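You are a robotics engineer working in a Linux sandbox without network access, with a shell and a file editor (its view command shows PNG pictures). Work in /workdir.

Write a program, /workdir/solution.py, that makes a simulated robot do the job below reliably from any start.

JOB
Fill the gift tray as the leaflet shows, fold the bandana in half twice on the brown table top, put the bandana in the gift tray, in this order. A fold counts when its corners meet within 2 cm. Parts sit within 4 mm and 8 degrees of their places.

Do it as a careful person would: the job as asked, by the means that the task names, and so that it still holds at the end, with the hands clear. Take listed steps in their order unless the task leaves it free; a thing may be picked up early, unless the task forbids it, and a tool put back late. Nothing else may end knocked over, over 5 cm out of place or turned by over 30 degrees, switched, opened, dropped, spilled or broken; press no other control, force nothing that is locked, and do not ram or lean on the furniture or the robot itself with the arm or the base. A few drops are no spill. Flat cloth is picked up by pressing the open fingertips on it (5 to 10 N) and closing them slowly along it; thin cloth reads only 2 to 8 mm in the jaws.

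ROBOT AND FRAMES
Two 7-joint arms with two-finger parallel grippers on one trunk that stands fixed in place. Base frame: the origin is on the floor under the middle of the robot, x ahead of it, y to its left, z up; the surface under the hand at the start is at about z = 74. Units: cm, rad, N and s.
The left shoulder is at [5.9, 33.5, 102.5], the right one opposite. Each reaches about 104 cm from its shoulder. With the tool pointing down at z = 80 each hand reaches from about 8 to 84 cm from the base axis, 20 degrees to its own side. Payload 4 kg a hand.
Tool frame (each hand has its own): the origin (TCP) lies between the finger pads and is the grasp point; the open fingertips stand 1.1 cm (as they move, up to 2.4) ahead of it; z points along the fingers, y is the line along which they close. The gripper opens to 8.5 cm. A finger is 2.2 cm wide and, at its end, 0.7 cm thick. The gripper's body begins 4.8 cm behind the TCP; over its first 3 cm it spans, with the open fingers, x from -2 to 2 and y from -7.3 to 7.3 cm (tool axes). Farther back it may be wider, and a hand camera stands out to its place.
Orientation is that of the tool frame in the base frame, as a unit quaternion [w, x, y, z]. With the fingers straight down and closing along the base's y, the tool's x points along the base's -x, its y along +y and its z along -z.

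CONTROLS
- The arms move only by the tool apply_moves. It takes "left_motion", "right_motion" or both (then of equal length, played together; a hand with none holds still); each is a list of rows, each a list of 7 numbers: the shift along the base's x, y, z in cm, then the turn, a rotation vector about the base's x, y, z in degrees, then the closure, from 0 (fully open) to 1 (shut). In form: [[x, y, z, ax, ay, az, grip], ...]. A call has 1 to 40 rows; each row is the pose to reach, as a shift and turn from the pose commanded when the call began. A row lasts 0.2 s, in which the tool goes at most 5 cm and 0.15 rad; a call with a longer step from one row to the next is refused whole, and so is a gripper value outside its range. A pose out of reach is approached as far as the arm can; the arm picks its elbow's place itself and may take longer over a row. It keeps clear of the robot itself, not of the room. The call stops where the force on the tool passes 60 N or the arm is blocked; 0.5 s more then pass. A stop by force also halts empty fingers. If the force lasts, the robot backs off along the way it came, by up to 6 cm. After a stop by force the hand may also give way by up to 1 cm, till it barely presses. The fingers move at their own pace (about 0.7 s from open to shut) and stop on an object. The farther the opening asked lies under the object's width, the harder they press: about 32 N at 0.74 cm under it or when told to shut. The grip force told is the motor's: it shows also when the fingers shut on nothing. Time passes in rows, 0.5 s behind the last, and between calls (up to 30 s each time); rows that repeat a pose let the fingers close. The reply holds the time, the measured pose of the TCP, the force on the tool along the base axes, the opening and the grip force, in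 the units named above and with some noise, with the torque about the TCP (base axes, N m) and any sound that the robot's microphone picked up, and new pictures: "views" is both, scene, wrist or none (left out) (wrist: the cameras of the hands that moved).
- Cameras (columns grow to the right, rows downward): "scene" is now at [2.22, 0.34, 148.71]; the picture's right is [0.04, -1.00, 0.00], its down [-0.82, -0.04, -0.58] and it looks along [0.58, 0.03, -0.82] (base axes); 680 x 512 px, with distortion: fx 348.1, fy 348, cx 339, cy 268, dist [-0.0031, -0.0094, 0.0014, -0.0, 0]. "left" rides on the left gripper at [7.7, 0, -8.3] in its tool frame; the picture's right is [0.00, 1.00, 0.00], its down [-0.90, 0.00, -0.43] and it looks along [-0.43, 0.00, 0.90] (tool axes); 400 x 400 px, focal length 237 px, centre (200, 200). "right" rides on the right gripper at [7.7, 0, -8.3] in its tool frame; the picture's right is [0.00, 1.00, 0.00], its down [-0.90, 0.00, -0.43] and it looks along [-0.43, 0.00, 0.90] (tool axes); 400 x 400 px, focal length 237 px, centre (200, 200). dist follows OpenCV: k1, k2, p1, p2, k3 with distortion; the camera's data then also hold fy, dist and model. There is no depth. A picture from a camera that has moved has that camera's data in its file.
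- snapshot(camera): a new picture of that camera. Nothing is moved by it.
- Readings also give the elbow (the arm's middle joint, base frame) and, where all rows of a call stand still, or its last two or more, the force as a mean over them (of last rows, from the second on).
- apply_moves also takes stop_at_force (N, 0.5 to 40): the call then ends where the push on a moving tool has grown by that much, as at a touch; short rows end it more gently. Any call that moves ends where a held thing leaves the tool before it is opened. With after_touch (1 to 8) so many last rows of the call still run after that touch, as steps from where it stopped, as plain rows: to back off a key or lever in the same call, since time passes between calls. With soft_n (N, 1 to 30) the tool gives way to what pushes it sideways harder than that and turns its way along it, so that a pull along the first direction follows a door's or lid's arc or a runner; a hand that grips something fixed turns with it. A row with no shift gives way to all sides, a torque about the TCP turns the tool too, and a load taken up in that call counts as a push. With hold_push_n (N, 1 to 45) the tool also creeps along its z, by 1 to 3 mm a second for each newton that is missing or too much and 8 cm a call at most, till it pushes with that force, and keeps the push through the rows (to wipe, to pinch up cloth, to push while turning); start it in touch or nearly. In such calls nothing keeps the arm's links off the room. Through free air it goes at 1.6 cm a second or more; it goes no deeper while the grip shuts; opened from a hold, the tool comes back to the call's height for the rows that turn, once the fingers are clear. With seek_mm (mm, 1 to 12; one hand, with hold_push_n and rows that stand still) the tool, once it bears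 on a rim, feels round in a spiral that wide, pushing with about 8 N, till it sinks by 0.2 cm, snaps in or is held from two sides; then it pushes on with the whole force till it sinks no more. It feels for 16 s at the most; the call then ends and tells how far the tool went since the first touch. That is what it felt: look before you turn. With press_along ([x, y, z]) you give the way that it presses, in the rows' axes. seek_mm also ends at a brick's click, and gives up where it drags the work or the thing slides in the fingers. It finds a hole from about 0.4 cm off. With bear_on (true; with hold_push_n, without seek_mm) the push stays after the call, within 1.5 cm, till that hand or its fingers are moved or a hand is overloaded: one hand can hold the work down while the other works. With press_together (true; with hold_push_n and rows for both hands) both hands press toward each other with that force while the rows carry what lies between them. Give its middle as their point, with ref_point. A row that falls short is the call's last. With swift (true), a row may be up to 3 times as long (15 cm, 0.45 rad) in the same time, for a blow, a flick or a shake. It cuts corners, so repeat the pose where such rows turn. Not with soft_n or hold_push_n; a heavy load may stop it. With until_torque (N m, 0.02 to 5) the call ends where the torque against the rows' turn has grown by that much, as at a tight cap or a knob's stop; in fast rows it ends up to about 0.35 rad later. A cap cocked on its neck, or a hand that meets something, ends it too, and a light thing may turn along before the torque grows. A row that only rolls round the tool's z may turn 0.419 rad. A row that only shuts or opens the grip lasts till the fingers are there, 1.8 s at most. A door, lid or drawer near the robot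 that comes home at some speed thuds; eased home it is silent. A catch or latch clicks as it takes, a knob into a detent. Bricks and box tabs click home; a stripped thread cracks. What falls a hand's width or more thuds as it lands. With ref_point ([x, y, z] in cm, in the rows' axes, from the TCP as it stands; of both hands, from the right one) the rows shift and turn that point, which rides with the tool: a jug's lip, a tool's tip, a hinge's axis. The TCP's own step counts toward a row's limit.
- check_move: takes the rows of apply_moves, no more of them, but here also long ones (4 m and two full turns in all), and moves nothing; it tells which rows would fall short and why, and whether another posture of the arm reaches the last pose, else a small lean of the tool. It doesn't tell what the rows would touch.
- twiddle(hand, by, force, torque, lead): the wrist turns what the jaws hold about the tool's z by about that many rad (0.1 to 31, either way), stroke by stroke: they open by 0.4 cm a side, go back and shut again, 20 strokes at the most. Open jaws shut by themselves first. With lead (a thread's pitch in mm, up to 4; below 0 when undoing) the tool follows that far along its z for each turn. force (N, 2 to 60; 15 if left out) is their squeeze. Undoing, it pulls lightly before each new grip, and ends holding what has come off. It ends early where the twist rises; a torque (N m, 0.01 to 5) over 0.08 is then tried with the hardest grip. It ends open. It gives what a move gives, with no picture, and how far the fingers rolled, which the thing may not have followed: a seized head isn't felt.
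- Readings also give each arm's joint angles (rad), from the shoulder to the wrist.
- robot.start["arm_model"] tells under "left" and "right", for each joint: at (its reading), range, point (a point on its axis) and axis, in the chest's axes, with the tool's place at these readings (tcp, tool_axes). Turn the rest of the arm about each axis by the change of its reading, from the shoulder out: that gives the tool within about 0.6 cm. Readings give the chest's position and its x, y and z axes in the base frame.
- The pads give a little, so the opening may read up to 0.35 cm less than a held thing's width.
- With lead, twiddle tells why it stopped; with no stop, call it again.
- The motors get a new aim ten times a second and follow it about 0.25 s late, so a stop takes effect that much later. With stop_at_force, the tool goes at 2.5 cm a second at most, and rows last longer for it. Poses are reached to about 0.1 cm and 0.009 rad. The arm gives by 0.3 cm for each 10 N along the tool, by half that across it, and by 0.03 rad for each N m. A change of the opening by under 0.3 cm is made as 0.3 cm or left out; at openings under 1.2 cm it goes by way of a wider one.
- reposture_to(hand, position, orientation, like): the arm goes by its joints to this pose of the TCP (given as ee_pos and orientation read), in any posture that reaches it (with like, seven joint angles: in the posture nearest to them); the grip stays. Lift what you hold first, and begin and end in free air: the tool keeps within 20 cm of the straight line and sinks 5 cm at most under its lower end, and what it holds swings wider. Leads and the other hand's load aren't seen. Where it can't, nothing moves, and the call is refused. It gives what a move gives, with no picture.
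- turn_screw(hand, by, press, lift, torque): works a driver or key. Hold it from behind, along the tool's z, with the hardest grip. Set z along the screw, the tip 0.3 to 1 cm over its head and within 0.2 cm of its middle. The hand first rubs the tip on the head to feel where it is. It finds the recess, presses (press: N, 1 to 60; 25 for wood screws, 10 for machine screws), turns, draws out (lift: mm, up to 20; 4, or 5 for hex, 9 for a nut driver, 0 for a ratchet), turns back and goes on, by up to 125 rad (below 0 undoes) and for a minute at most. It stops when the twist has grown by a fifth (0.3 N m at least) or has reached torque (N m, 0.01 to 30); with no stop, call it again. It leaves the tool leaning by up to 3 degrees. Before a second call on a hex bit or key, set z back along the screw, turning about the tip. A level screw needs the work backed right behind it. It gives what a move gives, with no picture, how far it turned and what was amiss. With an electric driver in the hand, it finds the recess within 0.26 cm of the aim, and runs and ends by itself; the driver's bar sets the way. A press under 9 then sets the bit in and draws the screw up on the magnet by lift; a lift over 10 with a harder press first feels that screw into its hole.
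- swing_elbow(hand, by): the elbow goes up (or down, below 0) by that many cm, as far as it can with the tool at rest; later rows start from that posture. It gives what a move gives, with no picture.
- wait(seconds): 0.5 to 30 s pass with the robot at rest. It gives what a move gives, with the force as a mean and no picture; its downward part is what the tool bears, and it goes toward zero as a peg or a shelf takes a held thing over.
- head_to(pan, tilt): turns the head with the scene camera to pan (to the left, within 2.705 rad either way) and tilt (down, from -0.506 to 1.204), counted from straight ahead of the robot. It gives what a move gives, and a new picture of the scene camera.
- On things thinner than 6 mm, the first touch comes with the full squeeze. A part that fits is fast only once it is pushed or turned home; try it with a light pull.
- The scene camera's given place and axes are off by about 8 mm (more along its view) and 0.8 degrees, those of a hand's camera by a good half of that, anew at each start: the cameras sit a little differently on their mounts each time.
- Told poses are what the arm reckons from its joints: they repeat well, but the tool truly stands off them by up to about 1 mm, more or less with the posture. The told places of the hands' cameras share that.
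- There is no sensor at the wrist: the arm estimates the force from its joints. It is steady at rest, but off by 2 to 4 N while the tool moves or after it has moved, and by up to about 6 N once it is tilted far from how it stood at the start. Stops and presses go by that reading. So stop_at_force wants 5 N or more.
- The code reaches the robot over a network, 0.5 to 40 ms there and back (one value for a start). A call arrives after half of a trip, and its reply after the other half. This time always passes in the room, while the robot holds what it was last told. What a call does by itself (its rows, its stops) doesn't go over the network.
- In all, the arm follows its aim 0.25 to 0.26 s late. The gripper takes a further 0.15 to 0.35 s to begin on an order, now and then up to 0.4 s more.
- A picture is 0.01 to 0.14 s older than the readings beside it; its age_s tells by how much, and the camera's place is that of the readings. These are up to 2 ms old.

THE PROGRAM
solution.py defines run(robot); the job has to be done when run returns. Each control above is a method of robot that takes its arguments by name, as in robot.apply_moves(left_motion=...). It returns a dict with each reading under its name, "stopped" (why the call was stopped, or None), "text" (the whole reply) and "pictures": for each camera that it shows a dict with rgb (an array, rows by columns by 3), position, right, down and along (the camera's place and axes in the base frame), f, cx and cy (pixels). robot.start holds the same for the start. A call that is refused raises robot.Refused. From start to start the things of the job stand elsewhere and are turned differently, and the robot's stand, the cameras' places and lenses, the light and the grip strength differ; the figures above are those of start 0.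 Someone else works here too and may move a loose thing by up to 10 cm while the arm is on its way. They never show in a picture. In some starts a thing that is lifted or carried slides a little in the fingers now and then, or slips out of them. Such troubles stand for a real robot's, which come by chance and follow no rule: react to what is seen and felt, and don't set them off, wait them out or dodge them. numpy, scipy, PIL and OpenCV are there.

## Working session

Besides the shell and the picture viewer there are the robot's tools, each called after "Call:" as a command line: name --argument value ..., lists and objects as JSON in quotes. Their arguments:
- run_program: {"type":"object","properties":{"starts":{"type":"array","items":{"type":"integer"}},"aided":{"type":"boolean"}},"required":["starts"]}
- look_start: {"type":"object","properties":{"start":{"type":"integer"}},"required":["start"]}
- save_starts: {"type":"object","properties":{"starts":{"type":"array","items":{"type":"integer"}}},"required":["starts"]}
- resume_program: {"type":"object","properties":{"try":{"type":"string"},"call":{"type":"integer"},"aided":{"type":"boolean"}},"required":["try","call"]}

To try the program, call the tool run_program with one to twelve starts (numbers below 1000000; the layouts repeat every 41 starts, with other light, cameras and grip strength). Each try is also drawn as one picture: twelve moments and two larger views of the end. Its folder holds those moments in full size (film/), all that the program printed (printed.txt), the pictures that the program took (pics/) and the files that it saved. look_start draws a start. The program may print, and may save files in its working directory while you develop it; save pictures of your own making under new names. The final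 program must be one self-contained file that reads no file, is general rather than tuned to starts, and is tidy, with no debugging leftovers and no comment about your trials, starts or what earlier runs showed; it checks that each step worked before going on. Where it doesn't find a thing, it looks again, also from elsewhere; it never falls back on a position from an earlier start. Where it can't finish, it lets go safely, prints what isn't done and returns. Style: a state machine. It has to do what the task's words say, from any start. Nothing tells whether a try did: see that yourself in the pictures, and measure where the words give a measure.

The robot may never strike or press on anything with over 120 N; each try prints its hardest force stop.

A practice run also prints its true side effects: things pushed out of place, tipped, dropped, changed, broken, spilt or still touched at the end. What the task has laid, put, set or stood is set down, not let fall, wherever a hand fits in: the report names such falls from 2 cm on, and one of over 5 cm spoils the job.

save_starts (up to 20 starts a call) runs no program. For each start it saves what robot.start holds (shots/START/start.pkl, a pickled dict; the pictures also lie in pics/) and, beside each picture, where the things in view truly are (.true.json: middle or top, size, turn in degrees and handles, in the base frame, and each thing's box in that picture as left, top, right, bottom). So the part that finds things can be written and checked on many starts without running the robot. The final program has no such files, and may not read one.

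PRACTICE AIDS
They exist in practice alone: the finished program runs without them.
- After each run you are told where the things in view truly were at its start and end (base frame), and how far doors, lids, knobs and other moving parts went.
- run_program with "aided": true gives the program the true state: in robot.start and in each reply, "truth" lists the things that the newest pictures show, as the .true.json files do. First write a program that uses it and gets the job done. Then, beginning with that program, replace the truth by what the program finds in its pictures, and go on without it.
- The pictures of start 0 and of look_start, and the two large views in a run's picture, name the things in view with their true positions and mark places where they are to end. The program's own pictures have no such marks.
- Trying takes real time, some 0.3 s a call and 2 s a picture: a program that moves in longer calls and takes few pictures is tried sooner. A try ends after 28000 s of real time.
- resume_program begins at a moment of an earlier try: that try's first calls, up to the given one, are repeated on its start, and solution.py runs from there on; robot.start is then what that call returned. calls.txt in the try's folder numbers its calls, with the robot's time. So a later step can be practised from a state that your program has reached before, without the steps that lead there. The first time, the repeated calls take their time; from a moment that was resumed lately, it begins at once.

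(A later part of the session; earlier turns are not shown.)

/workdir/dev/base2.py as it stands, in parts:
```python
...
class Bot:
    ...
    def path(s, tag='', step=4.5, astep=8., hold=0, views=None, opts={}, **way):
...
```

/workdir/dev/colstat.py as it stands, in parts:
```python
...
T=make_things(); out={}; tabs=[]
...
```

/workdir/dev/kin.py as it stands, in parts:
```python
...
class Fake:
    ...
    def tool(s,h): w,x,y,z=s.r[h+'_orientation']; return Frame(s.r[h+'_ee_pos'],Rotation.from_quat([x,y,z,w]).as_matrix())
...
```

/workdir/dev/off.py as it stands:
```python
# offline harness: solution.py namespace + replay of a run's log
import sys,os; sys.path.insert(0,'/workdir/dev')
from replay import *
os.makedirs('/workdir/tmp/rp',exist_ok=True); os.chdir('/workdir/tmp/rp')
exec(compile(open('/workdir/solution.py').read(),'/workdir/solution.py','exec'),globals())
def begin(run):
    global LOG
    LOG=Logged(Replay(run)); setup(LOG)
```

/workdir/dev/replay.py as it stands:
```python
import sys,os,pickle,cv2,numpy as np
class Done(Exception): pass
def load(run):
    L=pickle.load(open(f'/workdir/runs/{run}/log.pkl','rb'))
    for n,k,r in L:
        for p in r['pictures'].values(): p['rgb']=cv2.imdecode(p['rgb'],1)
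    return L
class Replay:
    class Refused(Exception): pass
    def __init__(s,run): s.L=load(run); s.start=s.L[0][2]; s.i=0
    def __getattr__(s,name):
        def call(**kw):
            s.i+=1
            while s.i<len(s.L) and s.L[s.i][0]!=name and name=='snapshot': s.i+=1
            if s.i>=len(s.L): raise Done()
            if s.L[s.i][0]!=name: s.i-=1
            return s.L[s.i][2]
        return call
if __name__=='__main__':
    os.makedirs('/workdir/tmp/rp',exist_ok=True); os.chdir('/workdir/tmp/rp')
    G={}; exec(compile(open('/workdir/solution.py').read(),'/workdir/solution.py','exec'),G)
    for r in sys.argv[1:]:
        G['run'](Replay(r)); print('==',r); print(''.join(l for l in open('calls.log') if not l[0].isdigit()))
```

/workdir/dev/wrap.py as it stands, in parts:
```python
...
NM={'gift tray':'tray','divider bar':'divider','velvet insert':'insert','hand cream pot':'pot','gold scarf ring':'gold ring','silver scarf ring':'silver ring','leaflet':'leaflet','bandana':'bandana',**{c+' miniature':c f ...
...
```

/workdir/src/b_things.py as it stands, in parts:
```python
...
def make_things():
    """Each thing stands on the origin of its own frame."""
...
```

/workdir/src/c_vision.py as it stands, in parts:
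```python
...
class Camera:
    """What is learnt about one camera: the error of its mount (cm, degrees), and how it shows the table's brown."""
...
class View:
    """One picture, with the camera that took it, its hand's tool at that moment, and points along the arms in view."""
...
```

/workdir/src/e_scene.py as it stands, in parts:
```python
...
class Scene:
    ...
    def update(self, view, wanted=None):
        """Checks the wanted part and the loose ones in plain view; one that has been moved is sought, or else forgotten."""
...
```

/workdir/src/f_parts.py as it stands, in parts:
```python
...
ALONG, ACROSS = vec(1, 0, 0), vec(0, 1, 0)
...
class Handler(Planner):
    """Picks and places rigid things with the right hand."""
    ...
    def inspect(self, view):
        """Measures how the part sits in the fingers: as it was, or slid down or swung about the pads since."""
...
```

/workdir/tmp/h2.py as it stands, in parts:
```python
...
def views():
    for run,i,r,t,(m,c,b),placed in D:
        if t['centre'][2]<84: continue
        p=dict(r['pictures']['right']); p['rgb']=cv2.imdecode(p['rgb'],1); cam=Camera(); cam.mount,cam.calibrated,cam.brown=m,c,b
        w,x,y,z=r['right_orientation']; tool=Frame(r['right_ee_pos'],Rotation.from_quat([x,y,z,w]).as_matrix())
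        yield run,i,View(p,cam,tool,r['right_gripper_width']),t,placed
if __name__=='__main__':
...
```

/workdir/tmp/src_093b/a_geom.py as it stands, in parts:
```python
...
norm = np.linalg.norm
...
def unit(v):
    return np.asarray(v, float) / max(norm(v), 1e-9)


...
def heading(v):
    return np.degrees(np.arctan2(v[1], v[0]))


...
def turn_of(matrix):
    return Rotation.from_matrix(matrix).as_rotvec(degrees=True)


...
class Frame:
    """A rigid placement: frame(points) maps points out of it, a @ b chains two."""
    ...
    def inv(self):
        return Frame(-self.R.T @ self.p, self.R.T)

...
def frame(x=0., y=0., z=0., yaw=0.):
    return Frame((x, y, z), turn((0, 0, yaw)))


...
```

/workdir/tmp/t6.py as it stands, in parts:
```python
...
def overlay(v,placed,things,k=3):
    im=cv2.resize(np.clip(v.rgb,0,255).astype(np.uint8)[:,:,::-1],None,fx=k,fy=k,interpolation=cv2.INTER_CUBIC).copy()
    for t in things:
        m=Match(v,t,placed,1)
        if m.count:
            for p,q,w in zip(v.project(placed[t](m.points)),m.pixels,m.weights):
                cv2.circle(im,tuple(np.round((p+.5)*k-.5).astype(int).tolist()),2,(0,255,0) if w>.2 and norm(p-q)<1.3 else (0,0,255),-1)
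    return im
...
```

View /workdir/runs/110_start47/film.png

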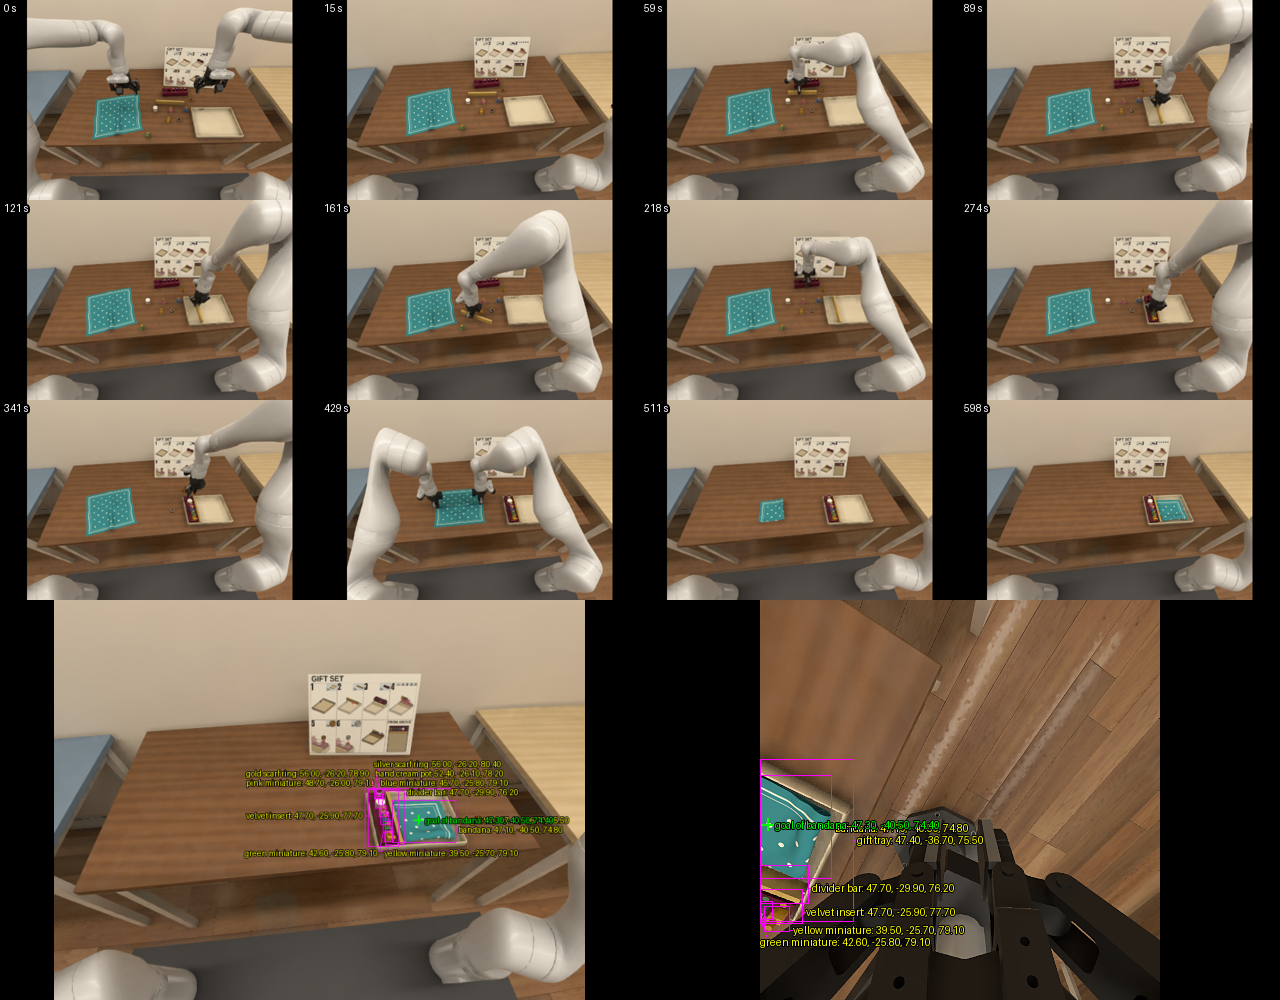

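```bash
cd /workdir && awk '/STATE take_part blue 0/,/STATE take_part blue 1/' runs/110_start103/calls.log | cut -c1-150 | grep -v "snaps" | head -75; cat tmp/t7.py
```

```text
STATE take_part blue 0
  plan blue 0.9 [0.  0.  4.4] lean [0. 0.] [0.02 0.02] yaw 134 161
83 apply t165.2 r223  r[11] [ 55.05 -10.15  85.37] F[2.2, 0.1, -2.4] w3.32 g0.1 q[ 0.6  1.1 -0.9] 
  confirm blue 76 0.95 [-0.04 -0.03 -0.  ]
  confirm gold ring 51 1.0 [ 0.   -0.01 -0.  ]
  confirm silver ring 51 1.0 [ 0.03 -0.05 -0.  ]
85 apply t166.2 r225  r[1] [ 55.09 -10.26  82.47] F[3.0, -0.9, -1.4] w3.32 g0.0 q[ 0.6  1.  -0.8] 
86 apply t168.7 r228 stop_at_force=7 r[10] [ 54.98 -10.26  78.38] F[1.8, 1.4, -1.7] w3.32 g0.0 q[ 0.5  0.9 -0.8] 
87 apply t170.2 r229  r[1] [ 54.99 -10.26  78.38] F[1.9, 1.4, -1.6] w1.61 g18.1 q[ 0.5  0.9 -0.8] 
  take [-0.06 -0.04 -0.03] width 1.61 18.1
88 apply t171.1 r231  r[2] [ 55.   -10.25  79.85] F[1.4, 0.5, -1.3] w1.61 g18.6 q[ 0.5  0.9 -0.8] 
STATE seat_part blue 0
89 apply t174.2 r235  r[13] [ 63.34 -44.93  86.59] F[-0.4, -0.6, 0.3] w1.61 g18.4 q[0.5 1.2 0.1] 
  slid? (np.int64(25), np.float64(0.6756756756756757)) (np.int64(39), np.float64(0.8125))
  held 39 0.81 [ 0.36 -0.02 -0.29] [-0.06  4.69 -0.03]
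  host 142 0.91 [-0.01  0.    0.01] [ 0.   -0.01  0.01]
91 apply t175.9 r239  r[3] [ 63.28 -45.    83.88] F[-0.2, 0.0, -1.3] w1.61 g17.6 q[0.5 1.2 0.1] 
  held 33 0.72 [ 0.08 -0.02 -0.  ] [-0.09 -0.03 -0.02]
  host 123 0.92 [-0.01  0.01 -0.  ] [-0.   -0.01 -0.1 ]
93 apply t177.3 r241 stop_at_force=6 r[4] [ 63.27 -45.    82.67] F[-1.2, -0.4, -2.4] w1.61 g17.9 q[0.5 1.2 0.1] 
94 apply t179.1 r244 stop_at_force=6 r[6] [ 63.24 -45.    82.49] F[-0.5, -1.7, -1.7] w1.61 g18.5 q[0.5 1.2 0.1] stopped in row 6 (right hand): the for
  seat blue 1.76 [-0.5, -1.7, -1.7]
! rim blue 0 1.76
95 apply t180.0 r245  r[2] [ 63.2  -44.9   84.02] F[1.4, -1.8, -0.9] w1.61 g18.2 q[0.5 1.2 0.1] 
96 apply t180.9 r247  r[2] [ 63.18 -44.98  84.05] F[1.2, -0.1, -0.9] w1.61 g18.4 q[0.5 1.2 0.1] 
  held 37 0.8 [-0.08 -0.    0.  ] [-0.08  0.08  0.03]
  host 122 0.9 [-0.    0.01  0.01] [-0.   -0.01 -0.03]
98 apply t182.3 r249 stop_at_force=6 r[4] [ 63.29 -44.99  82.92] F[1.7, -1.6, -0.1] w1.61 g18.5 q[0.5 1.2 0.1] 
99 apply t184.4 r252 stop_at_force=6 r[6] [ 63.38 -45.04  82.45] F[0.9, -1.2, 1.0] w1.61 g18.2 q[0.5 1.2 0.1] stopped in row 6 (right hand): the force
  seat blue 1.5 [0.9, -1.2, 1.0]
! rim blue 1 1.5
100 apply t185.3 r253  r[2] [ 63.26 -45.04  83.96] F[1.0, -1.4, -0.6] w1.61 g18.1 q[0.5 1.2 0.1] 
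101 apply t186.2 r254  r[2] [ 63.26 -44.95  84.05] F[1.6, -1.0, -0.1] w1.61 g18.0 q[0.5 1.2 0.1] 
  held 39 0.8 [0.09 0.   0.  ] [-0.01 -0.06 -0.02]
  host 120 0.88 [ 0.01 -0.01 -0.01] [ 0.   -0.01  0.12]
103 apply t187.6 r257 stop_at_force=6 r[4] [ 63.22 -44.88  82.82] F[2.9, -0.3, 0.7] w1.61 g18.0 q[0.5 1.2 0.1] 
104 apply t189.6 r259 stop_at_force=6 r[6] [ 63.29 -44.94  82.5 ] F[2.3, -1.0, 1.2] w1.61 g18.5 q[0.4 1.2 0.1] stopped in row 6 (right hand): the forc
  seat blue 1.6 [2.3, -1.0, 1.2]
! rim blue 2 1.6
105 apply t190.5 r260  r[2] [ 63.16 -44.92  84.  ] F[1.6, -1.7, -1.9] w1.61 g17.7 q[0.5 1.2 0.1] 
106 apply t191.4 r261  r[2] [ 63.25 -44.98  84.03] F[2.3, -1.2, -1.4] w1.61 g18.3 q[0.5 1.2 0.1] 
  held 37 0.8 [-0.07  0.02  0.  ] [-0.07  0.03  0.02]
  host 123 0.9 [-0.01 -0.02  0.01] [-0.   -0.01 -0.04]
108 apply t192.8 r264 stop_at_force=6 r[4] [ 63.08 -45.1   82.97] F[2.4, -0.3, -2.8] w1.61 g17.9 q[0.4 1.2 0.1] 
109 apply t194.8 r267 stop_at_force=6 r[7] [ 63.15 -45.02  82.51] F[2.4, -0.4, -0.9] w1.61 g18.1 q[0.4 1.2 0.1] stopped in row 7 (right hand): the for
  seat blue 1.56 [2.4, -0.4, -0.9]
! rim blue 3 1.56
110 apply t195.9 r269  r[2] [ 63.33 -44.97  84.02] F[2.8, -0.2, -2.1] w1.61 g18.0 q[0.4 1.2 0.1] 
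111 apply t196.8 r271  r[2] [ 63.21 -45.07  84.05] F[2.5, -0.7, -2.5] w1.61 g17.7 q[0.4 1.2 0.1] 
  held 36 0.75 [ 0.02 -0.02 -0.  ] [-0.09  0.03  0.02]
  host 125 0.93 [ 0.01  0.02 -0.01] [-0.   -0.01 -0.02]
113 apply t198.2 r274 stop_at_force=6 r[4] [ 63.39 -45.03  82.93] F[2.8, -0.3, -2.5] w1.61 g18.0 q[0.4 1.2 0.1] 
114 apply t200.1 r277 stop_at_force=6 r[6] [ 63.44 -45.11  82.38] F[3.3, -0.1, -2.1] w1.61 g18.3 q[0.4 1.2 0.1] stopped in row 6 (right hand): the for
  seat blue 1.43 [3.3, -0.1, -2.1]
! rim blue 4 1.43
115 apply t201.0 r279  r[2] [ 63.24 -44.92  84.13] F[2.5, -1.9, -1.7] w1.61 g18.1 q[0.4 1.2 0.1] 
116 apply t202.0 r280  r[2] [ 63.24 -44.94  83.96] F[2.3, -2.5, -2.0] w1.61 g17.9 q[0.4 1.2 0.1] 
  held 37 0.8 [-0.03 -0.01 -0.  ] [-0.11  0.05  0.04]
  host 123 0.92 [-0.2   0.08 -0.01] [-0.   -0.01  0.06]
118 apply t203.4 r282 stop_at_force=6 r[4] [ 63.02 -44.84  82.99] F[1.5, -1.0, -1.8] w1.61 g17.8 q[0.4 1.2 0.1] 
119 apply t205.4 r285 stop_at_force=6 r[7] [ 63.07 -44.89  82.49] F[1.3, -0.9, 0.4] w1.61 g17.8 q[0.4 1.2 0.1] stopped in row 7 (right hand): the forc
  seat blue 1.55 [1.3, -0.9, 0.4]
! rim blue 5 1.55
120 apply t206.3 r287  r[2] [ 63.06 -44.84  83.98] F[1.6, -0.2, -2.8] w1.61 g17.9 q[0.4 1.2 0.1] 
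121 apply t207.3 r288  r[2] [ 63.18 -44.92  84.08] F[0.6, 0.6, -2.4] w1.61 g18.4 q[0.4 1.2 0.1] 
  held 40 0.83 [ 0.03  0.03 -0.  ] [-0.07  0.02  0.05]
  host 124 0.92 [ 0.01  0.01 -0.01] [ 0.   -0.    0.11]
123 apply t208.7 r291 stop_at_force=6 r[4] [ 62.91 -45.02  82.91] F[1.0, -0.3, -2.3] w1.61 g18.5 q[0.4 1.2 0.1] 
124 apply t210.6 r295 stop_at_force=6 r[6] [ 63.08 -45.06  82.48] F[1.8, 0.5, -0.5] w1.61 g18.0 q[0.4 1.2 0.1] stopped in row 6 (right hand): the forc
  seat blue 1.55 [1.8, 0.5, -0.5]
! rim blue 6 1.55
125 apply t211.5 r296  r[2] [ 62.98 -44.98  83.96] F[1.4, 0.6, -1.2] w1.61 g17.6 q[0.4 1.2 0.1] 
STATE set_part_down blue 0
126 apply t212.7 r298  r[3] [ 63.02 -44.95  89.04] F[0.3, -0.2, -1.3] w1.61 g18.2 q[0.4 1.3 0.1] 
  held 37 0.76 [ 0.05 -0.02 -0.01] [-0.19  0.07  0.04]
import sys,re; sys.path.insert(0,'/workdir/tmp')
from t6 import *
def tool(L,i):
    j=max(k for k in range(i+1) if 'right_ee_pos' in L[k][2]); q=L[j][2]; w,x,y,z=q['right_orientation']; return Frame(q['right_ee_pos'],Rotation.from_quat([x,y,z,w]).as_matrix())
T=make_things()
for run in [a for a in sys.argv[1:] if a[0]=="0"]:
    L=load(run); S=pickle.load(open(f'/workdir/runs/{run}/states.pkl','rb')); log=open(f'/workdir/runs/{run}/calls.log').read()
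    res=re.findall(r'seat divider (\S+)',log); print(run); n=0
    for i,(name,kw,r) in enumerate(L):
        if kw.get('stop_at_force')==14 and L[i-1][1].get('stop_at_force')==6:
            s=i-3; st=S[max(k for k in S if k<=s)]; v=view(L,s,st); t,d=tru(L,s,'tray'),tru(L,s,'divider')
            placed={T['tray']:Frame(*st['placed']['tray'])}; placed[T['tray']].p[:2]=t['centre'][:2]
            placed[T['divider']]=frame(*d['centre'][:2],d['centre'][2]-1.8,d['yaw'])
            fit([v],placed,{T['tray']:(placed[T['tray']],freedom((.3,.3,.05),(.1,.1,2)))})
            tr=frame(*t['centre'][:2],TABLE+3,heading(placed[T['tray']].R[:,0]))@frame(0,SLOT_Y)
            tl=tool(L,s); ax=np.cross(tl.R[:,1],UP); 
            if ax@towards(d['yaw'])<0: ax=-ax
            D=frame(*d['centre'][:2],d['centre'][2]-1.8,heading(ax)); g=tl.inv@D
            sg=np.sign(D.inv(tl.p)[0]); out=[]
            for j in (i-1,i,i+1,i+2):
                e=tr.inv((tool(L,j)@g)([(10.45*sg,0,0),(-10.45*sg,0,0)])); f=np.sign(e[0,0]); 
                out.append('%5.2f|%5.2f %5.2f|%5.2f %5.2f'%(f*e[0,0]-10.5,e[0,1],e[0,2],e[1,1],e[1,2]))
            print(i,(res+["?"]*9)[n],'  '.join(out),'q7 %.1f'%L[i][2]['right_joint angles'][6],'t',d['tilt']); n+=1
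```

```bash
cd /workdir && awk '/STATE take_part divider 0/,/STATE check_part divider/' runs/110_start47/calls.log | cut -c1-150 | grep -v "snaps\|confirm" | head -90; python3 tmp/t7.py 110_start47
```

```text
STATE take_part divider 0
  plan divider 0.6 [-2.2   0.    3.46] lean [0. 0.] [-0. -0.] yaw 266 179
18 apply t53.3 r66  r[21] [63.8  -6.21 84.46] F[1.7, -0.5, 0.5] w2.8 g0.0 q[-0.   1.2  1. ] 
20 apply t54.3 r69  r[1] [63.84 -6.13 81.46] F[0.9, 0.2, -0.5] w2.8 g0.0 q[-0.   1.1  1. ] 
21 apply t56.6 r70 stop_at_force=7 r[9] [63.83 -6.21 77.46] F[1.5, 0.2, 0.3] w2.8 g0.0 q[-0.   1.1  1. ] 
22 apply t57.7 r71  r[1] [63.83 -6.2  77.47] F[1.3, 0.2, 0.3] w1.2 g31.9 q[-0.   1.1  1. ] 
  take [ 0.   -0.02 -0.  ] width 1.2 31.9
23 apply t58.6 r73  r[2] [63.84 -6.21 78.99] F[0.5, -0.1, -0.2] w1.2 g31.7 q[-0.   1.1  1. ] 
STATE seat_part divider 0
24 apply t62.1 r79  r[15] [ 48.55 -30.1   90.4 ] F[1.5, -0.2, 0.0] w1.2 g31.7 q[0.3 0.9 0.1] 
  held 29 1.0 [ 0.07 -0.01  0.01] [-0.02 -0.    0.01]
  host 43 0.9 [ 0.04 -0.   -0.02] [ 0.01 -0.    0.1 ]
26 apply t63.7 r82  r[5] [ 48.64 -22.99  84.4 ] F[1.4, -0.5, 1.2] w1.2 g31.3 q[ 0.3  0.8 -0. ] 
27 apply t68.7 r89 stop_at_force=18 r[22] [ 48.7  -22.97  80.45] F[1.2, -0.8, 1.2] w1.2 g31.7 q[0.3 0.7 0. ] stopped in row 22 (right hand): the force
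  level 0.02 [1.2, -0.8, 1.2]
28 apply t70.2 r91  r[5] [ 48.52 -30.05  90.48] F[1.3, 0.3, 0.0] w1.2 g32.3 q[0.3 0.9 0.1] 
  held 28 1.0 [ 0.03 -0.    0.01] [-0.   -0.   -0.09]
  host 45 0.92 [ 0.03  0.02 -0.02] [ 0.01 -0.   -0.04]
30 apply t71.8 r95  r[5] [ 48.58 -30.11  82.9 ] F[1.7, 0.7, 0.9] w1.2 g31.8 q[0.3 0.7 0.1] 
31 apply t73.5 r98 stop_at_force=6 r[6] [ 48.53 -30.01  81.16] F[1.2, -0.7, -0.6] w1.2 g32.0 q[0.3 0.7 0.1] 
32 apply t82.0 r109 stop_at_force=14 r[40] [ 48.99 -30.13  80.33] F[1.3, -1.5, -0.3] w1.2 g31.4 q[0.3 0.7 0.2] 
33 apply t89.5 r121 stop_at_force=14 r[35] [ 48.85 -30.01  79.96] F[0.8, 0.5, 4.4] w1.2 g32.0 q[0.3 0.7 0.2] 
34 apply t91.2 r125 stop_at_force=6 r[11] [ 48.9  -30.03  79.1 ] F[0.8, 0.1, 1.8] w1.2 g31.8 q[0.3 0.6 0.2] stopped in row 6 (right hand): the force o
  seat divider 1.21 [0.8, 0.1, 1.8]
! rim divider 0 1.21
35 apply t93.0 r127  r[6] [ 48.57 -30.1   84.56] F[0.6, 0.5, -1.6] w1.2 g31.5 q[0.3 0.7 0.1] 
36 apply t94.7 r129  r[6] [ 48.61 -23.02  84.46] F[0.5, -0.3, -0.3] w1.2 g31.5 q[ 0.3  0.8 -0. ] 
37 apply t99.6 r135 stop_at_force=18 r[22] [ 48.68 -22.85  80.35] F[-1.3, 0.8, 3.4] w1.2 g31.7 q[ 0.3  0.6 -0. ] stopped in row 22 (right hand): the f
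  level -0.14 [-1.3, 0.8, 3.4]
38 apply t101.1 r137  r[5] [ 48.56 -30.1   90.38] F[1.7, 0.4, 1.0] w1.2 g31.6 q[0.3 0.9 0.1] 
  held 28 1.0 [-0.03 -0.01  0.01] [-0.01 -0.   -0.08]
  host 46 0.94 [ 0.32  0.05 -0.01] [ 0.    0.   -0.64]
40 apply t102.7 r141  r[5] [ 48.96 -30.05  82.87] F[0.9, 0.4, 1.1] w1.2 g31.8 q[0.3 0.7 0.1] 
41 apply t104.5 r143 stop_at_force=6 r[6] [ 48.95 -30.06  81.07] F[1.0, -0.8, 1.3] w1.2 g31.5 q[0.3 0.7 0.1] 
42 apply t113.0 r153 stop_at_force=14 r[40] [ 49.4  -30.01  80.21] F[1.1, -0.1, -0.2] w1.2 g31.3 q[0.3 0.7 0.1] 
43 apply t120.5 r163 stop_at_force=14 r[35] [ 49.32 -29.98  79.83] F[1.7, 0.7, 3.5] w1.2 g31.6 q[0.3 0.7 0.2] 
44 apply t121.7 r165 stop_at_force=6 r[11] [ 49.3  -30.07  79.5 ] F[1.6, 0.3, 2.2] w1.2 g31.5 q[0.3 0.7 0.2] stopped in row 4 (right hand): the force 
  seat divider 1.7 [1.6, 0.3, 2.2]
! rim divider 1 1.7
45 apply t123.2 r167  r[5] [ 49.04 -30.07  84.44] F[1.1, 0.2, -0.8] w1.2 g31.4 q[0.3 0.8 0.1] 
46 apply t125.2 r169  r[7] [ 49.11 -22.98  84.36] F[0.7, 0.3, 0.9] w1.2 g31.8 q[ 0.3  0.8 -0.1] 
47 apply t130.2 r176 stop_at_force=18 r[22] [ 49.25 -22.93  80.31] F[0.9, -0.8, 2.5] w1.2 g31.6 q[ 0.2  0.6 -0. ] stopped in row 22 (right hand): the 
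  level -0.09 [0.9, -0.8, 2.5]
48 apply t131.7 r178  r[5] [ 48.91 -30.07  90.29] F[0.4, 1.1, 0.3] w1.2 g31.9 q[0.3 1.  0.1] 
  held 29 1.0 [ 0.03 -0.01  0.01] [-0.03 -0.   -0.15]
  host 45 0.94 [ 0.24  0.06 -0.01] [ 0.01 -0.   -0.54]
50 apply t133.3 r181  r[5] [ 49.23 -29.99  82.85] F[1.1, -1.3, -0.1] w1.2 g31.4 q[0.3 0.7 0.1] 
51 apply t135.0 r183 stop_at_force=6 r[6] [ 49.22 -30.03  81.03] F[1.1, -0.5, 0.6] w1.2 g31.3 q[0.2 0.7 0.1] 
52 apply t143.6 r194 stop_at_force=14 r[40] [ 49.6  -30.08  80.16] F[-0.7, 1.3, 0.2] w1.2 g31.9 q[0.2 0.7 0.1] 
53 apply t151.1 r204 stop_at_force=14 r[35] [ 49.63 -29.93  79.77] F[1.3, 1.3, 4.2] w1.2 g32.3 q[0.2 0.7 0.1] 
54 apply t152.8 r206 stop_at_force=6 r[11] [ 49.61 -29.99  79.08] F[1.2, 0.6, -0.5] w1.2 g31.9 q[0.2 0.6 0.1] stopped in row 6 (right hand): the force
  seat divider 1.33 [1.2, 0.6, -0.5]
! rim divider 2 1.33
55 apply t154.5 r209  r[6] [ 49.31 -30.05  84.36] F[1.2, 0.2, 0.6] w1.2 g30.9 q[0.3 0.7 0.1] 
STATE set_part_down divider 0
56 apply t155.6 r210  r[3] [ 49.28 -29.99  88.99] F[0.9, -0.6, -0.4] w1.2 g31.6 q[0.3 0.9 0.1] 
  held 24 0.86 [ 0.05 -0.01  0.  ] [-0.01 -0.   -0.04]
58 apply t160.8 r220  r[12] [44.03 -0.35 80.  ] F[1.3, 0.0, 0.2] w1.2 g32.0 q[-0.   0.8  0.3] 
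59 apply t163.3 r224 stop_at_force=6 r[13] [44.11 -0.22 78.01] F[1.2, -0.9, 1.9] w1.2 g31.6 q[-0.   0.7  0.3] stopped in row 10 (right hand): the forc
! set down divider [43. -2. 74.] 0.59
60 apply t164.4 r226  r[1] [44.11 -0.22 78.01] F[1.0, -0.6, 1.7] w2.8 g0.0 q[-0.   0.7  0.3] 
61 apply t166.2 r228  r[6] [44.05 -0.23 84.99] F[1.0, -0.5, 0.2] w2.8 g0.2 q[-0.   0.9  0.3] 
STATE take_part divider 1
  plan divider 0.5 [-2.2   0.    3.46] lean [0. 0.] [0.01 0.02] yaw 240 178
62 apply t168.0 r230  r[5] [44.1  -0.06 84.48] F[1.8, -0.7, 0.3] w2.8 g0.0 q[-0.1  0.9  0.3] 
64 apply t168.9 r232  r[1] [44.16 -0.27 81.46] F[1.1, -1.1, 0.5] w2.8 g0.1 q[-0.1  0.8  0.3] 
65 apply t171.2 r234 stop_at_force=7 r[9] [44.12 -0.26 77.41] F[0.6, -0.3, 0.3] w2.8 g0.1 q[-0.   0.7  0.3] 
66 apply t172.3 r236  r[1] [44.16 -0.29 77.45] F[0.4, -1.0, 0.4] w1.2 g31.7 q[-0.   0.7  0.3] 
  take [-0.01 -0.01 -0.05] width 1.2 31.7
67 apply t173.2 r237  r[2] [44.09 -0.24 78.95] F[1.1, 0.4, -1.0] w1.2 g32.1 q[-0.   0.7  0.3] 
STATE seat_part divider 1
68 apply t176.1 r242  r[12] [ 49.41 -30.05  90.32] F[0.7, 1.4, 0.7] w1.2 g32.1 q[0.3 0.9 0. ] 
  held 28 1.0 [ 0.01 -0.01  0.  ] [-0.03 -0.   -0.1 ]
  host 45 0.92 [ 0.28 -0.   -0.01] [ 0.    0.   -0.64]
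70 apply t177.7 r246  r[5] [ 50.02 -22.94  84.33] F[0.5, 0.2, 1.7] w1.2 g32.2 q[ 0.2  0.8 -0.1] 
71 apply t182.6 r252 stop_at_force=18 r[22] [ 50.08 -22.91  80.39] F[0.3, -0.6, 3.2] w1.2 g31.9 q[ 0.2  0.7 -0.1] stopped in row 22 (right hand): the 
  level 0.05 [0.3, -0.6, 3.2]
72 apply t184.1 r255  r[5] [ 49.69 -30.11  90.4 ] F[1.6, 0.0, -0.7] w1.2 g31.8 q[0.2 0.9 0. ] 
  held 29 1.0 [ 0.   -0.02  0.  ] [-0.05 -0.   -0.08]
  host 47 0.98 [0.01 0.   0.01] [-0.    0.   -0.07]
74 apply t185.8 r257  r[5] [ 49.67 -30.01  82.93] F[1.6, -0.3, -0.8] w1.2 g31.4 q[0.2 0.7 0.1] 
75 apply t187.5 r259 stop_at_force=6 r[6] [ 49.78 -30.03  81.11] F[0.8, 0.0, 0.5] w1.2 g31.7 q[0.2 0.8 0.1] 
76 apply t196.0 r270 stop_at_force=14 r[40] [ 50.07 -30.1   80.26] F[0.8, -0.3, 0.0] w1.2 g31.6 q[0.2 0.7 0.1] 
77 apply t203.8 r282 stop_at_force=14 r[35] [ 50.12 -30.11  79.74] F[0.0, 0.8, 0.3] w1.2 g31.7 q[0.2 0.6 0.1] 
78 apply t206.3 r285 stop_at_force=6 r[10] [ 50.12 -30.07  77.84] F[0.8, -0.4, 2.0] w1.2 g32.0 q[0.2 0.6 0.1] stopped in row 10 (right hand): the forc
  seat divider -0.0 [0.8, -0.4, 2.0]
79 apply t207.4 r286  r[1] [ 50.13 -30.07  77.84] F[1.1, -0.5, 1.9] w2.28 g0.0 q[0.2 0.6 0.1] 
80 apply t209.1 r289  r[6] [ 50.11 -30.1   84.84] F[0.7, 1.7, -0.1] w2.28 g0.1 q[0.2 0.8 0. ] 
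STATE check_part divider 0
```

```bash
cd /workdir && ls tmp/ | grep src; for d in tmp/src_*; do echo $d; grep -A9 "if name == 'divider':" $d/f_parts.py | grep "poses.append"; done; sed -i 's/if a\[0\]=="0"/if a[0] in "01"/' tmp/t7.py; cat tmp/t6.py | head -20; python3 tmp/t7.py 110_start47 110_start103
```

```text
src_093b
tmp/src_093b
            poses.append(Frame((.2, .22 * np.sin(6 * np.pi * t), .25 - .8 * t), turn((0, -3, 0))))
            poses.append(Frame((-.2 - .2 * t, 0, -.55 - .1 * t), turn((0, 2.4 * (t - 1), .9 * np.sin(6 * np.pi * t)))))
import sys; sys.path.insert(0,'/workdir/dev')
from off import *
def view(L,i,st):
    r=L[i][2]; h=L[i][1]['camera']; j=max(k for k in range(i+1) if h+'_ee_pos' in L[k][2]); q=L[j][2]; w,x,y,z=q[h+'_orientation']
    c=Camera(); c.mount,c.calibrated,c.brown=st['cams'][h]
    return View(r['pictures'][h],c,Frame(q[h+'_ee_pos'],Rotation.from_quat([x,y,z,w]).as_matrix()),q[h+'_gripper_width'])
def tru(L,i,n): return [t for t in L[i][2]['truth'] if NM.get(t['name'])==n and 'centre' in t][0]
def overlay(v,placed,things,k=3):
    im=cv2.resize(np.clip(v.rgb,0,255).astype(np.uint8)[:,:,::-1],None,fx=k,fy=k,interpolation=cv2.INTER_CUBIC).copy()
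    for t in things:
        m=Match(v,t,placed,1)
        if m.count:
            for p,q,w in zip(v.project(placed[t](m.points)),m.pixels,m.weights):
                cv2.circle(im,tuple(np.round((p+.5)*k-.5).astype(int).tolist()),2,(0,255,0) if w>.2 and norm(p-q)<1.3 else (0,0,255),-1)
    return im
if __name__=='__main__':
    run=sys.argv[1]; L=load(run); S=pickle.load(open(f'/workdir/runs/{run}/states.pkl','rb')); T=make_things(); ims=[]
    for i in map(int,sys.argv[2:]):
        st=S[max(k for k in S if k<=i)]; v=view(L,i,st); t,d=tru(L,i,'tray'),tru(L,i,'divider')
        placed={T['tray']:Frame(*st['placed']['tray']),T['divider']:frame(*d['centre'][:2],d['centre'][2]-1.8,d['yaw'])}
110_start47
32 1.21 -0.69| 0.06  0.43| 0.21  1.34  -0.18| 0.04 -0.31|-0.06  0.36  -0.26| 0.08 -0.53| 0.26 -0.24  -0.16| 0.11 -1.28| 0.17 -1.28 q7 0.2 t 0
42 1.7 -0.57|-0.03  0.46|-0.08  1.30  -0.09| 0.01 -0.33|-0.04  0.34  -0.09| 0.04 -0.52| 0.03 -0.35  -0.08|-0.09 -0.78|-0.01 -0.78 q7 0.1 t 2
52 1.33 -0.61|-0.07  0.61| 0.15  1.20  -0.21|-0.14 -0.21| 0.08  0.25  -0.09| 0.05 -0.37| 0.22 -0.50  -0.09|-0.03 -1.00| 0.19 -1.29 q7 0.1 t 2
76 -0.0 -0.66| 0.02  0.30| 0.03  1.38  -0.34|-0.02 -0.49| 0.03  0.43  -0.11|-0.01 -0.61|-0.00 -0.74  -0.14| 0.04 -2.58| 0.01 -2.53 q7 0.1 t 0
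93 ? -0.09|-1.58 -10.80|-1.54 -10.88  -0.06| 0.30 -13.43| 0.36 -13.39  -0.10| 0.29 -14.01| 0.33 -14.14  -0.10| 0.29 -14.01| 0.33 -14.14 q7 -0.3 t 0
110_start103
29 -0.05 -0.34| 0.03  0.17| 0.09  1.42   0.24|-0.05 -0.49| 0.03  0.39   0.24|-0.03 -0.58| 0.23 -0.41   0.36| 0.09 -2.61| 0.01 -2.56 q7 0.2 t 0
46 ? -0.08|-1.35 -10.61|-1.64 -10.92  -0.16| 0.46 -13.30| 0.37 -13.46  -0.19| 0.35 -13.92| 0.26 -14.21  -0.21| 0.33 -13.85| 0.24 -14.10 q7 0.1 t 0
```

```bash
cd /workdir && python3 - <<'E'
import sys; sys.path.insert(0,'dev')
from off import *
L=load('110_start103')
for i in (84,90,92,97,127):
    r=L[i][2]; print(i,L[i][0],[t for t in r.get('truth',[]) if 'blue' in t['name']],L[i-1][2].get('right_ee_pos'))
cv2.imwrite('/workdir/tmp/m.png',np.hstack([cv2.resize(L[i][2]['pictures']['right']['rgb'][150:330,110:290],None,fx=3,fy=3,interpolation=cv2.INTER_CUBIC) for i in (90,92,127)])[...,::-1])
E
```

```text
84 snapshot [{'name': 'blue miniature', 'centre': [55.1, -10.2, 76.5], 'size': [2.4, 1.6, 5.0], 'yaw': 134.0, 'tilt': 0, 'foot_top_z': [74.0, 79.0]}] [55.05, -10.15, 85.37]
90 snapshot [{'name': 'blue miniature', 'centre': [63.5, -44.9, 84.7], 'size': [2.4, 1.6, 5.0], 'yaw': 160.0, 'tilt': 0, 'foot_top_z': [82.2, 87.2]}] [63.34, -44.93, 86.59]
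92 snapshot [{'name': 'blue miniature', 'centre': [63.3, -45.0, 82.0], 'size': [2.4, 1.6, 5.0], 'yaw': 161.0, 'tilt': 5, 'foot_top_z': [79.4, 84.6]}] [63.28, -45.0, 83.88]
97 snapshot [{'name': 'blue miniature', 'centre': [63.2, -44.9, 82.2], 'size': [2.4, 1.6, 5.0], 'yaw': 161.0, 'tilt': 4, 'foot_top_z': [79.6, 84.8]}] [63.18, -44.98, 84.05]
127 snapshot [{'name': 'blue miniature', 'centre': [63.1, -44.9, 87.2], 'size': [2.4, 1.6, 5.0], 'yaw': 161.0, 'tilt': 5, 'foot_top_z': [84.6, 89.8]}] [63.02, -44.95, 89.04]
```

View /workdir/tmp/m.png

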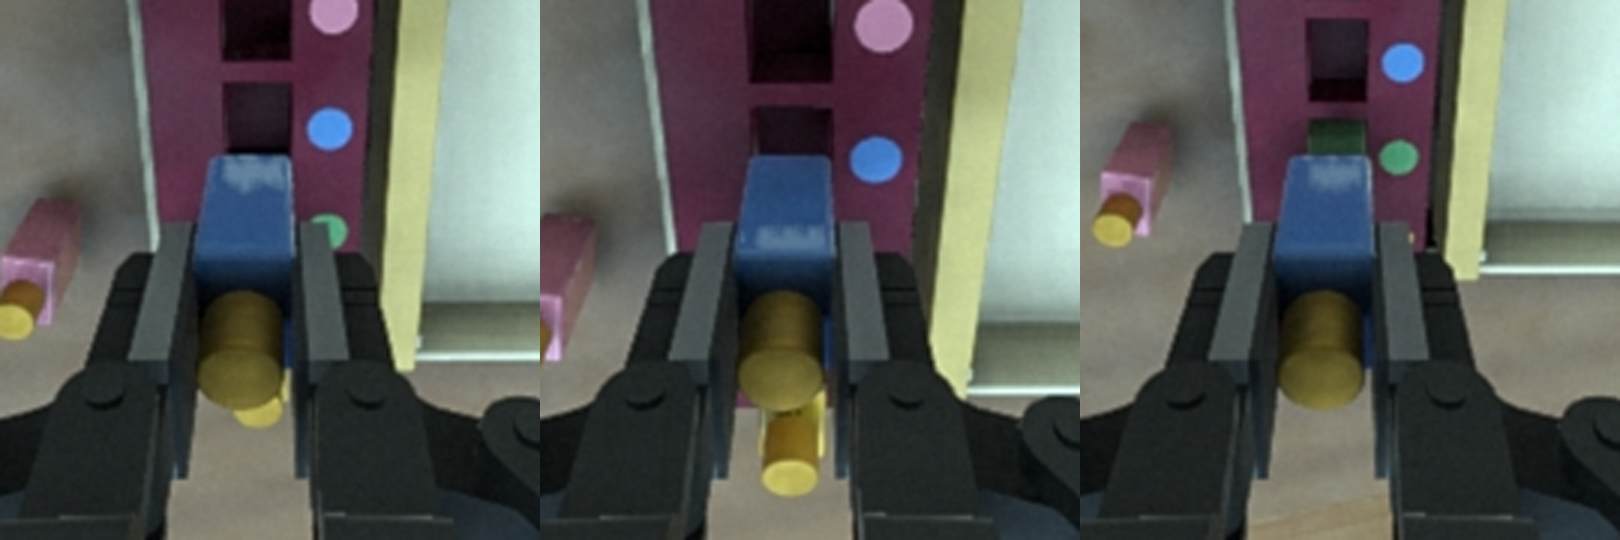

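```bash
cd /workdir && cat > tmp/h4.py <<'E'
import sys,glob; sys.path.insert(0,'/workdir/tmp')
from t6 import *
# collect first pictures of held small parts
out=[]
for d in sorted(glob.glob('/workdir/runs/*/states.pkl')):
    run=d.split('/')[-2]; S=pickle.load(open(d,'rb')); ks=[k for k,s in sorted(S.items()) if s['name']=='seat_part']
    if not ks: continue
    L=pickle.load(open(f'/workdir/runs/{run}/log.pkl','rb')); log=open(f'/workdir/runs/{run}/calls.log').read().split('\n')
    part=None
    for l in log:
        if l.startswith('STATE'): part=' '.join(l.split()[2:-1]) if 'seat_part' in l else None; n=0
        elif part and l[:1].isdigit() and ' snaps' in l and n<2 and part!='divider':
            n+=1; i=int(l.split()[0]); k=max(k for k in ks if k<=i); last={}
            for _,_,r in L[:i+1]: last.update(r)
            t=[t for t in L[i][2].get('truth',[]) if NM.get(t['name'])==part and 'centre' in t]
            g=[r for _,_,r in L[k-1:k]][0]; before=[s for kk,s in sorted(S.items()) if kk<k][-1]
            if t: out.append(dict(run=run,i=i,part=part,r={k:v for k,v in last.items() if k!='truth'},t=t[0],st=S[k],grasp={k:v for k,v in g.items() if k not in('pictures','truth')},before=before['placed'].get(part)))
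print(len(out),collections.Counter(o['run'] for o in out)); pickle.dump(out,open('/workdir/tmp/held.pkl','wb'))
E
python3 tmp/h4.py; cat > tmp/h5.py <<'E'
import sys; sys.path.insert(0,'/workdir/tmp')
from t6 import *
import io,contextlib
D=pickle.load(open('/workdir/tmp/held.pkl','rb')); T=make_things(); HH={'insert':3.3,'pot':1.6,'gold ring':.75,'silver ring':.75}
def tl(r): w,x,y,z=r['right_orientation']; return Frame(r['right_ee_pos'],Rotation.from_quat([x,y,z,w]).as_matrix())
class B:
    def holds(s,h): return True
def case(o):
    r=o['r']; p=dict(r['pictures']['right']); p['rgb']=cv2.imdecode(p['rgb'],1); cam=Camera(); cam.mount,cam.calibrated,cam.brown=o['st']['cams']['right']
    v=View(p,cam,tl(r),r['right_gripper_width']); th=T[o['part']]
    if o['before'] is None: return None
    g=tl(o['grasp']).inv@Frame(*o['before'])
    if len(th.spins)>2: g=Frame(g.p,g.R@frame(yaw=-heading(g.R.T[:,1])*0).R)
    else: y=np.sign(g.R[1,1])*ACROSS if abs(g.R[1,1])>.9 else None; g=g if y is None else Frame(g.p,np.c_[unit(g.R[:,0]*(1,0,1)),y,np.cross(unit(g.R[:,0]*(1,0,1)),y)])
    g=Frame(g.p*(1,0,1) if abs(g.p[1])<.4 else g.p,g.R)
    H=Handler.__new__(Handler); H.body=B(); H.scene=type('S',(),dict(placed={T[n]:Frame(*p) for n,p in o['st']['placed'].items()})); H.plan=type('P',(),dict(thing=th,width=o['grasp']['right_gripper_width'])); H.grip=g
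    return v,th,H,g
if __name__=='__main__':
    ims=[]
    for o in D:
        c=case(o)
        if not c or o['t']['tilt']>2: continue
        v,th,H,g=c; b=io.StringIO()
        with contextlib.redirect_stdout(b): H.inspect(v)
        e=g.inv@H.grip
        if 'slid' in b.getvalue():
            print(o['run'],o['i'],o['part'],e.p,turn_of(e.R),b.getvalue().replace('np.int64','').replace('np.float64','').replace('\n',' ')[:90])
            if norm(turn_of(e.R))>2 or norm(e.p)>.25:
                for gg in (g,H.grip): ims.append(cv2.resize(overlay(v,{**H.scene.placed,th:v.tool@gg},[th])[500:1000,400:800],None,fx=.8,fy=.8))
    print(len(D))
    if ims: ims=ims[:18]; ims+=[0*ims[0]]*(-len(ims)%6); cv2.imwrite('/workdir/tmp/m.png',np.vstack([np.hstack(ims[k:k+6]) for k in range(0,len(ims),6)]))
E
python3 tmp/h5.py
```

```text
165 Counter({'092_start2': 17, '110_start103': 17, '092_start14': 15, '092_start4': 15, '093_start48': 15, '093_start50': 15, '093_start55': 15, '093_start57': 15, '093_start62': 15, '110_start47': 15, '092_start21': 11})
092_start4 130 pot [-0.05 -0.04  0.42] [3.69 2.   0.01]   slid? ((32), (0.8421052631578947)) ((31), (0.8157894736842105))   held 31 0.82 [ 0.01  0
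092_start4 132 pot [-0.05 -0.04  0.43] [3.56 1.91 0.01]   slid? ((33), (0.8461538461538461)) ((34), (0.8947368421052632))   held 34 0.89 [ 0.01  0
092_start4 148 gold ring [-0.07  0.    0.02] [ 0.56 -0.15 -0.  ]   slid? ((28), (0.6829268292682927)) ((32), (0.7804878048780488))   held 32 0.78 [ 0.    0
093_start57 86 yellow [-0.   -0.01  0.06] [ 0.02 -0.39 -0.  ]   slid? ((15), (0.5769230769230769)) ((27), (0.8709677419354839))   held 27 0.87 [ 0.01  0
093_start57 186 silver ring [0.   0.01 0.03] [-0.09  1.34 -0.01]   slid? ((27), (0.6585365853658537)) ((28), (0.6829268292682927))   held 28 0.68 [-0.01  0
093_start57 188 silver ring [-0.14 -0.01  0.2 ] [-0.2   4.41 -0.  ]   slid? ((28), (0.6829268292682927)) ((32), (0.7804878048780488))   held 32 0.78 [ 0.14 -0
093_start62 58 yellow [ 0.2  -0.04  0.  ] [ 0.16 -0.04  0.01]   slid? ((27), (0.9642857142857143)) ((21), (0.7777777777777778))   held 27 0.96 [0.19 0.0
093_start62 60 yellow [ 0.23 -0.05  0.  ] [ 0.18 -0.07  0.01]   slid? ((28), (1.0)) ((25), (0.8333333333333334))   held 28 1.0 [0.21 0.05 0.08] [0.18 0.
093_start62 76 green [-0.18  0.08 -0.  ] [-0.15 -0.05 -0.08]   slid? ((43), (0.9148936170212766)) ((37), (0.8809523809523809))   held 43 0.91 [0.18 0.0
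110_start103 43 insert [-0.05  0.07  0.19] [-0.27 -0.89 -0.07]   slid? ((193), (0.8733031674208145)) ((176), (0.7963800904977375))   held 176 0.8 [-0.05 
110_start103 90 blue [-0.36 -0.02  0.32] [0.07 4.61 0.04]   slid? ((24), (0.6486486486486487)) ((40), (0.8163265306122449))   held 40 0.82 [ 0.36 -0
110_start103 139 blue [-0.32 -0.05  0.28] [0.08 8.19 0.01]   slid? ((35), (0.7)) ((36), (0.72))   held 36 0.72 [ 0.32 -0.05 -0.28] [-0.08  8.19 -0.01
110_start103 141 blue [-0.   -0.03 -0.66] [0.12 1.66 0.02]   slid? ((33), (0.6346153846153846)) ((43), (0.8269230769230769))   held 43 0.83 [ 0.01 -0
110_start103 187 gold ring [-0.17  0.08 -0.16] [2.09 5.13 0.01]   slid? ((27), (0.675)) ((33), (0.8048780487804879))   held 33 0.8 [-0.21 -0.01  0.12] [-0
110_start47 90 insert [0. 0. 0.] [0. 0. 0.]   slid? ((34), (0.16346153846153846)) ((39), (0.13829787234042554))   held 39 0.14 [0. 0. 
110_start47 153 pink [-0.24 -0.01  0.  ] [-0.01  0.15  0.04]   slid? ((44), (0.8979591836734694)) ((34), (0.7727272727272727))   held 44 0.9 [ 0.24 -0.
110_start47 155 pink [-0.22 -0.03  0.  ] [0.07 0.14 0.03]   slid? ((46), (0.9387755102040817)) ((37), (0.8604651162790697))   held 46 0.94 [ 0.22 -0
165
```

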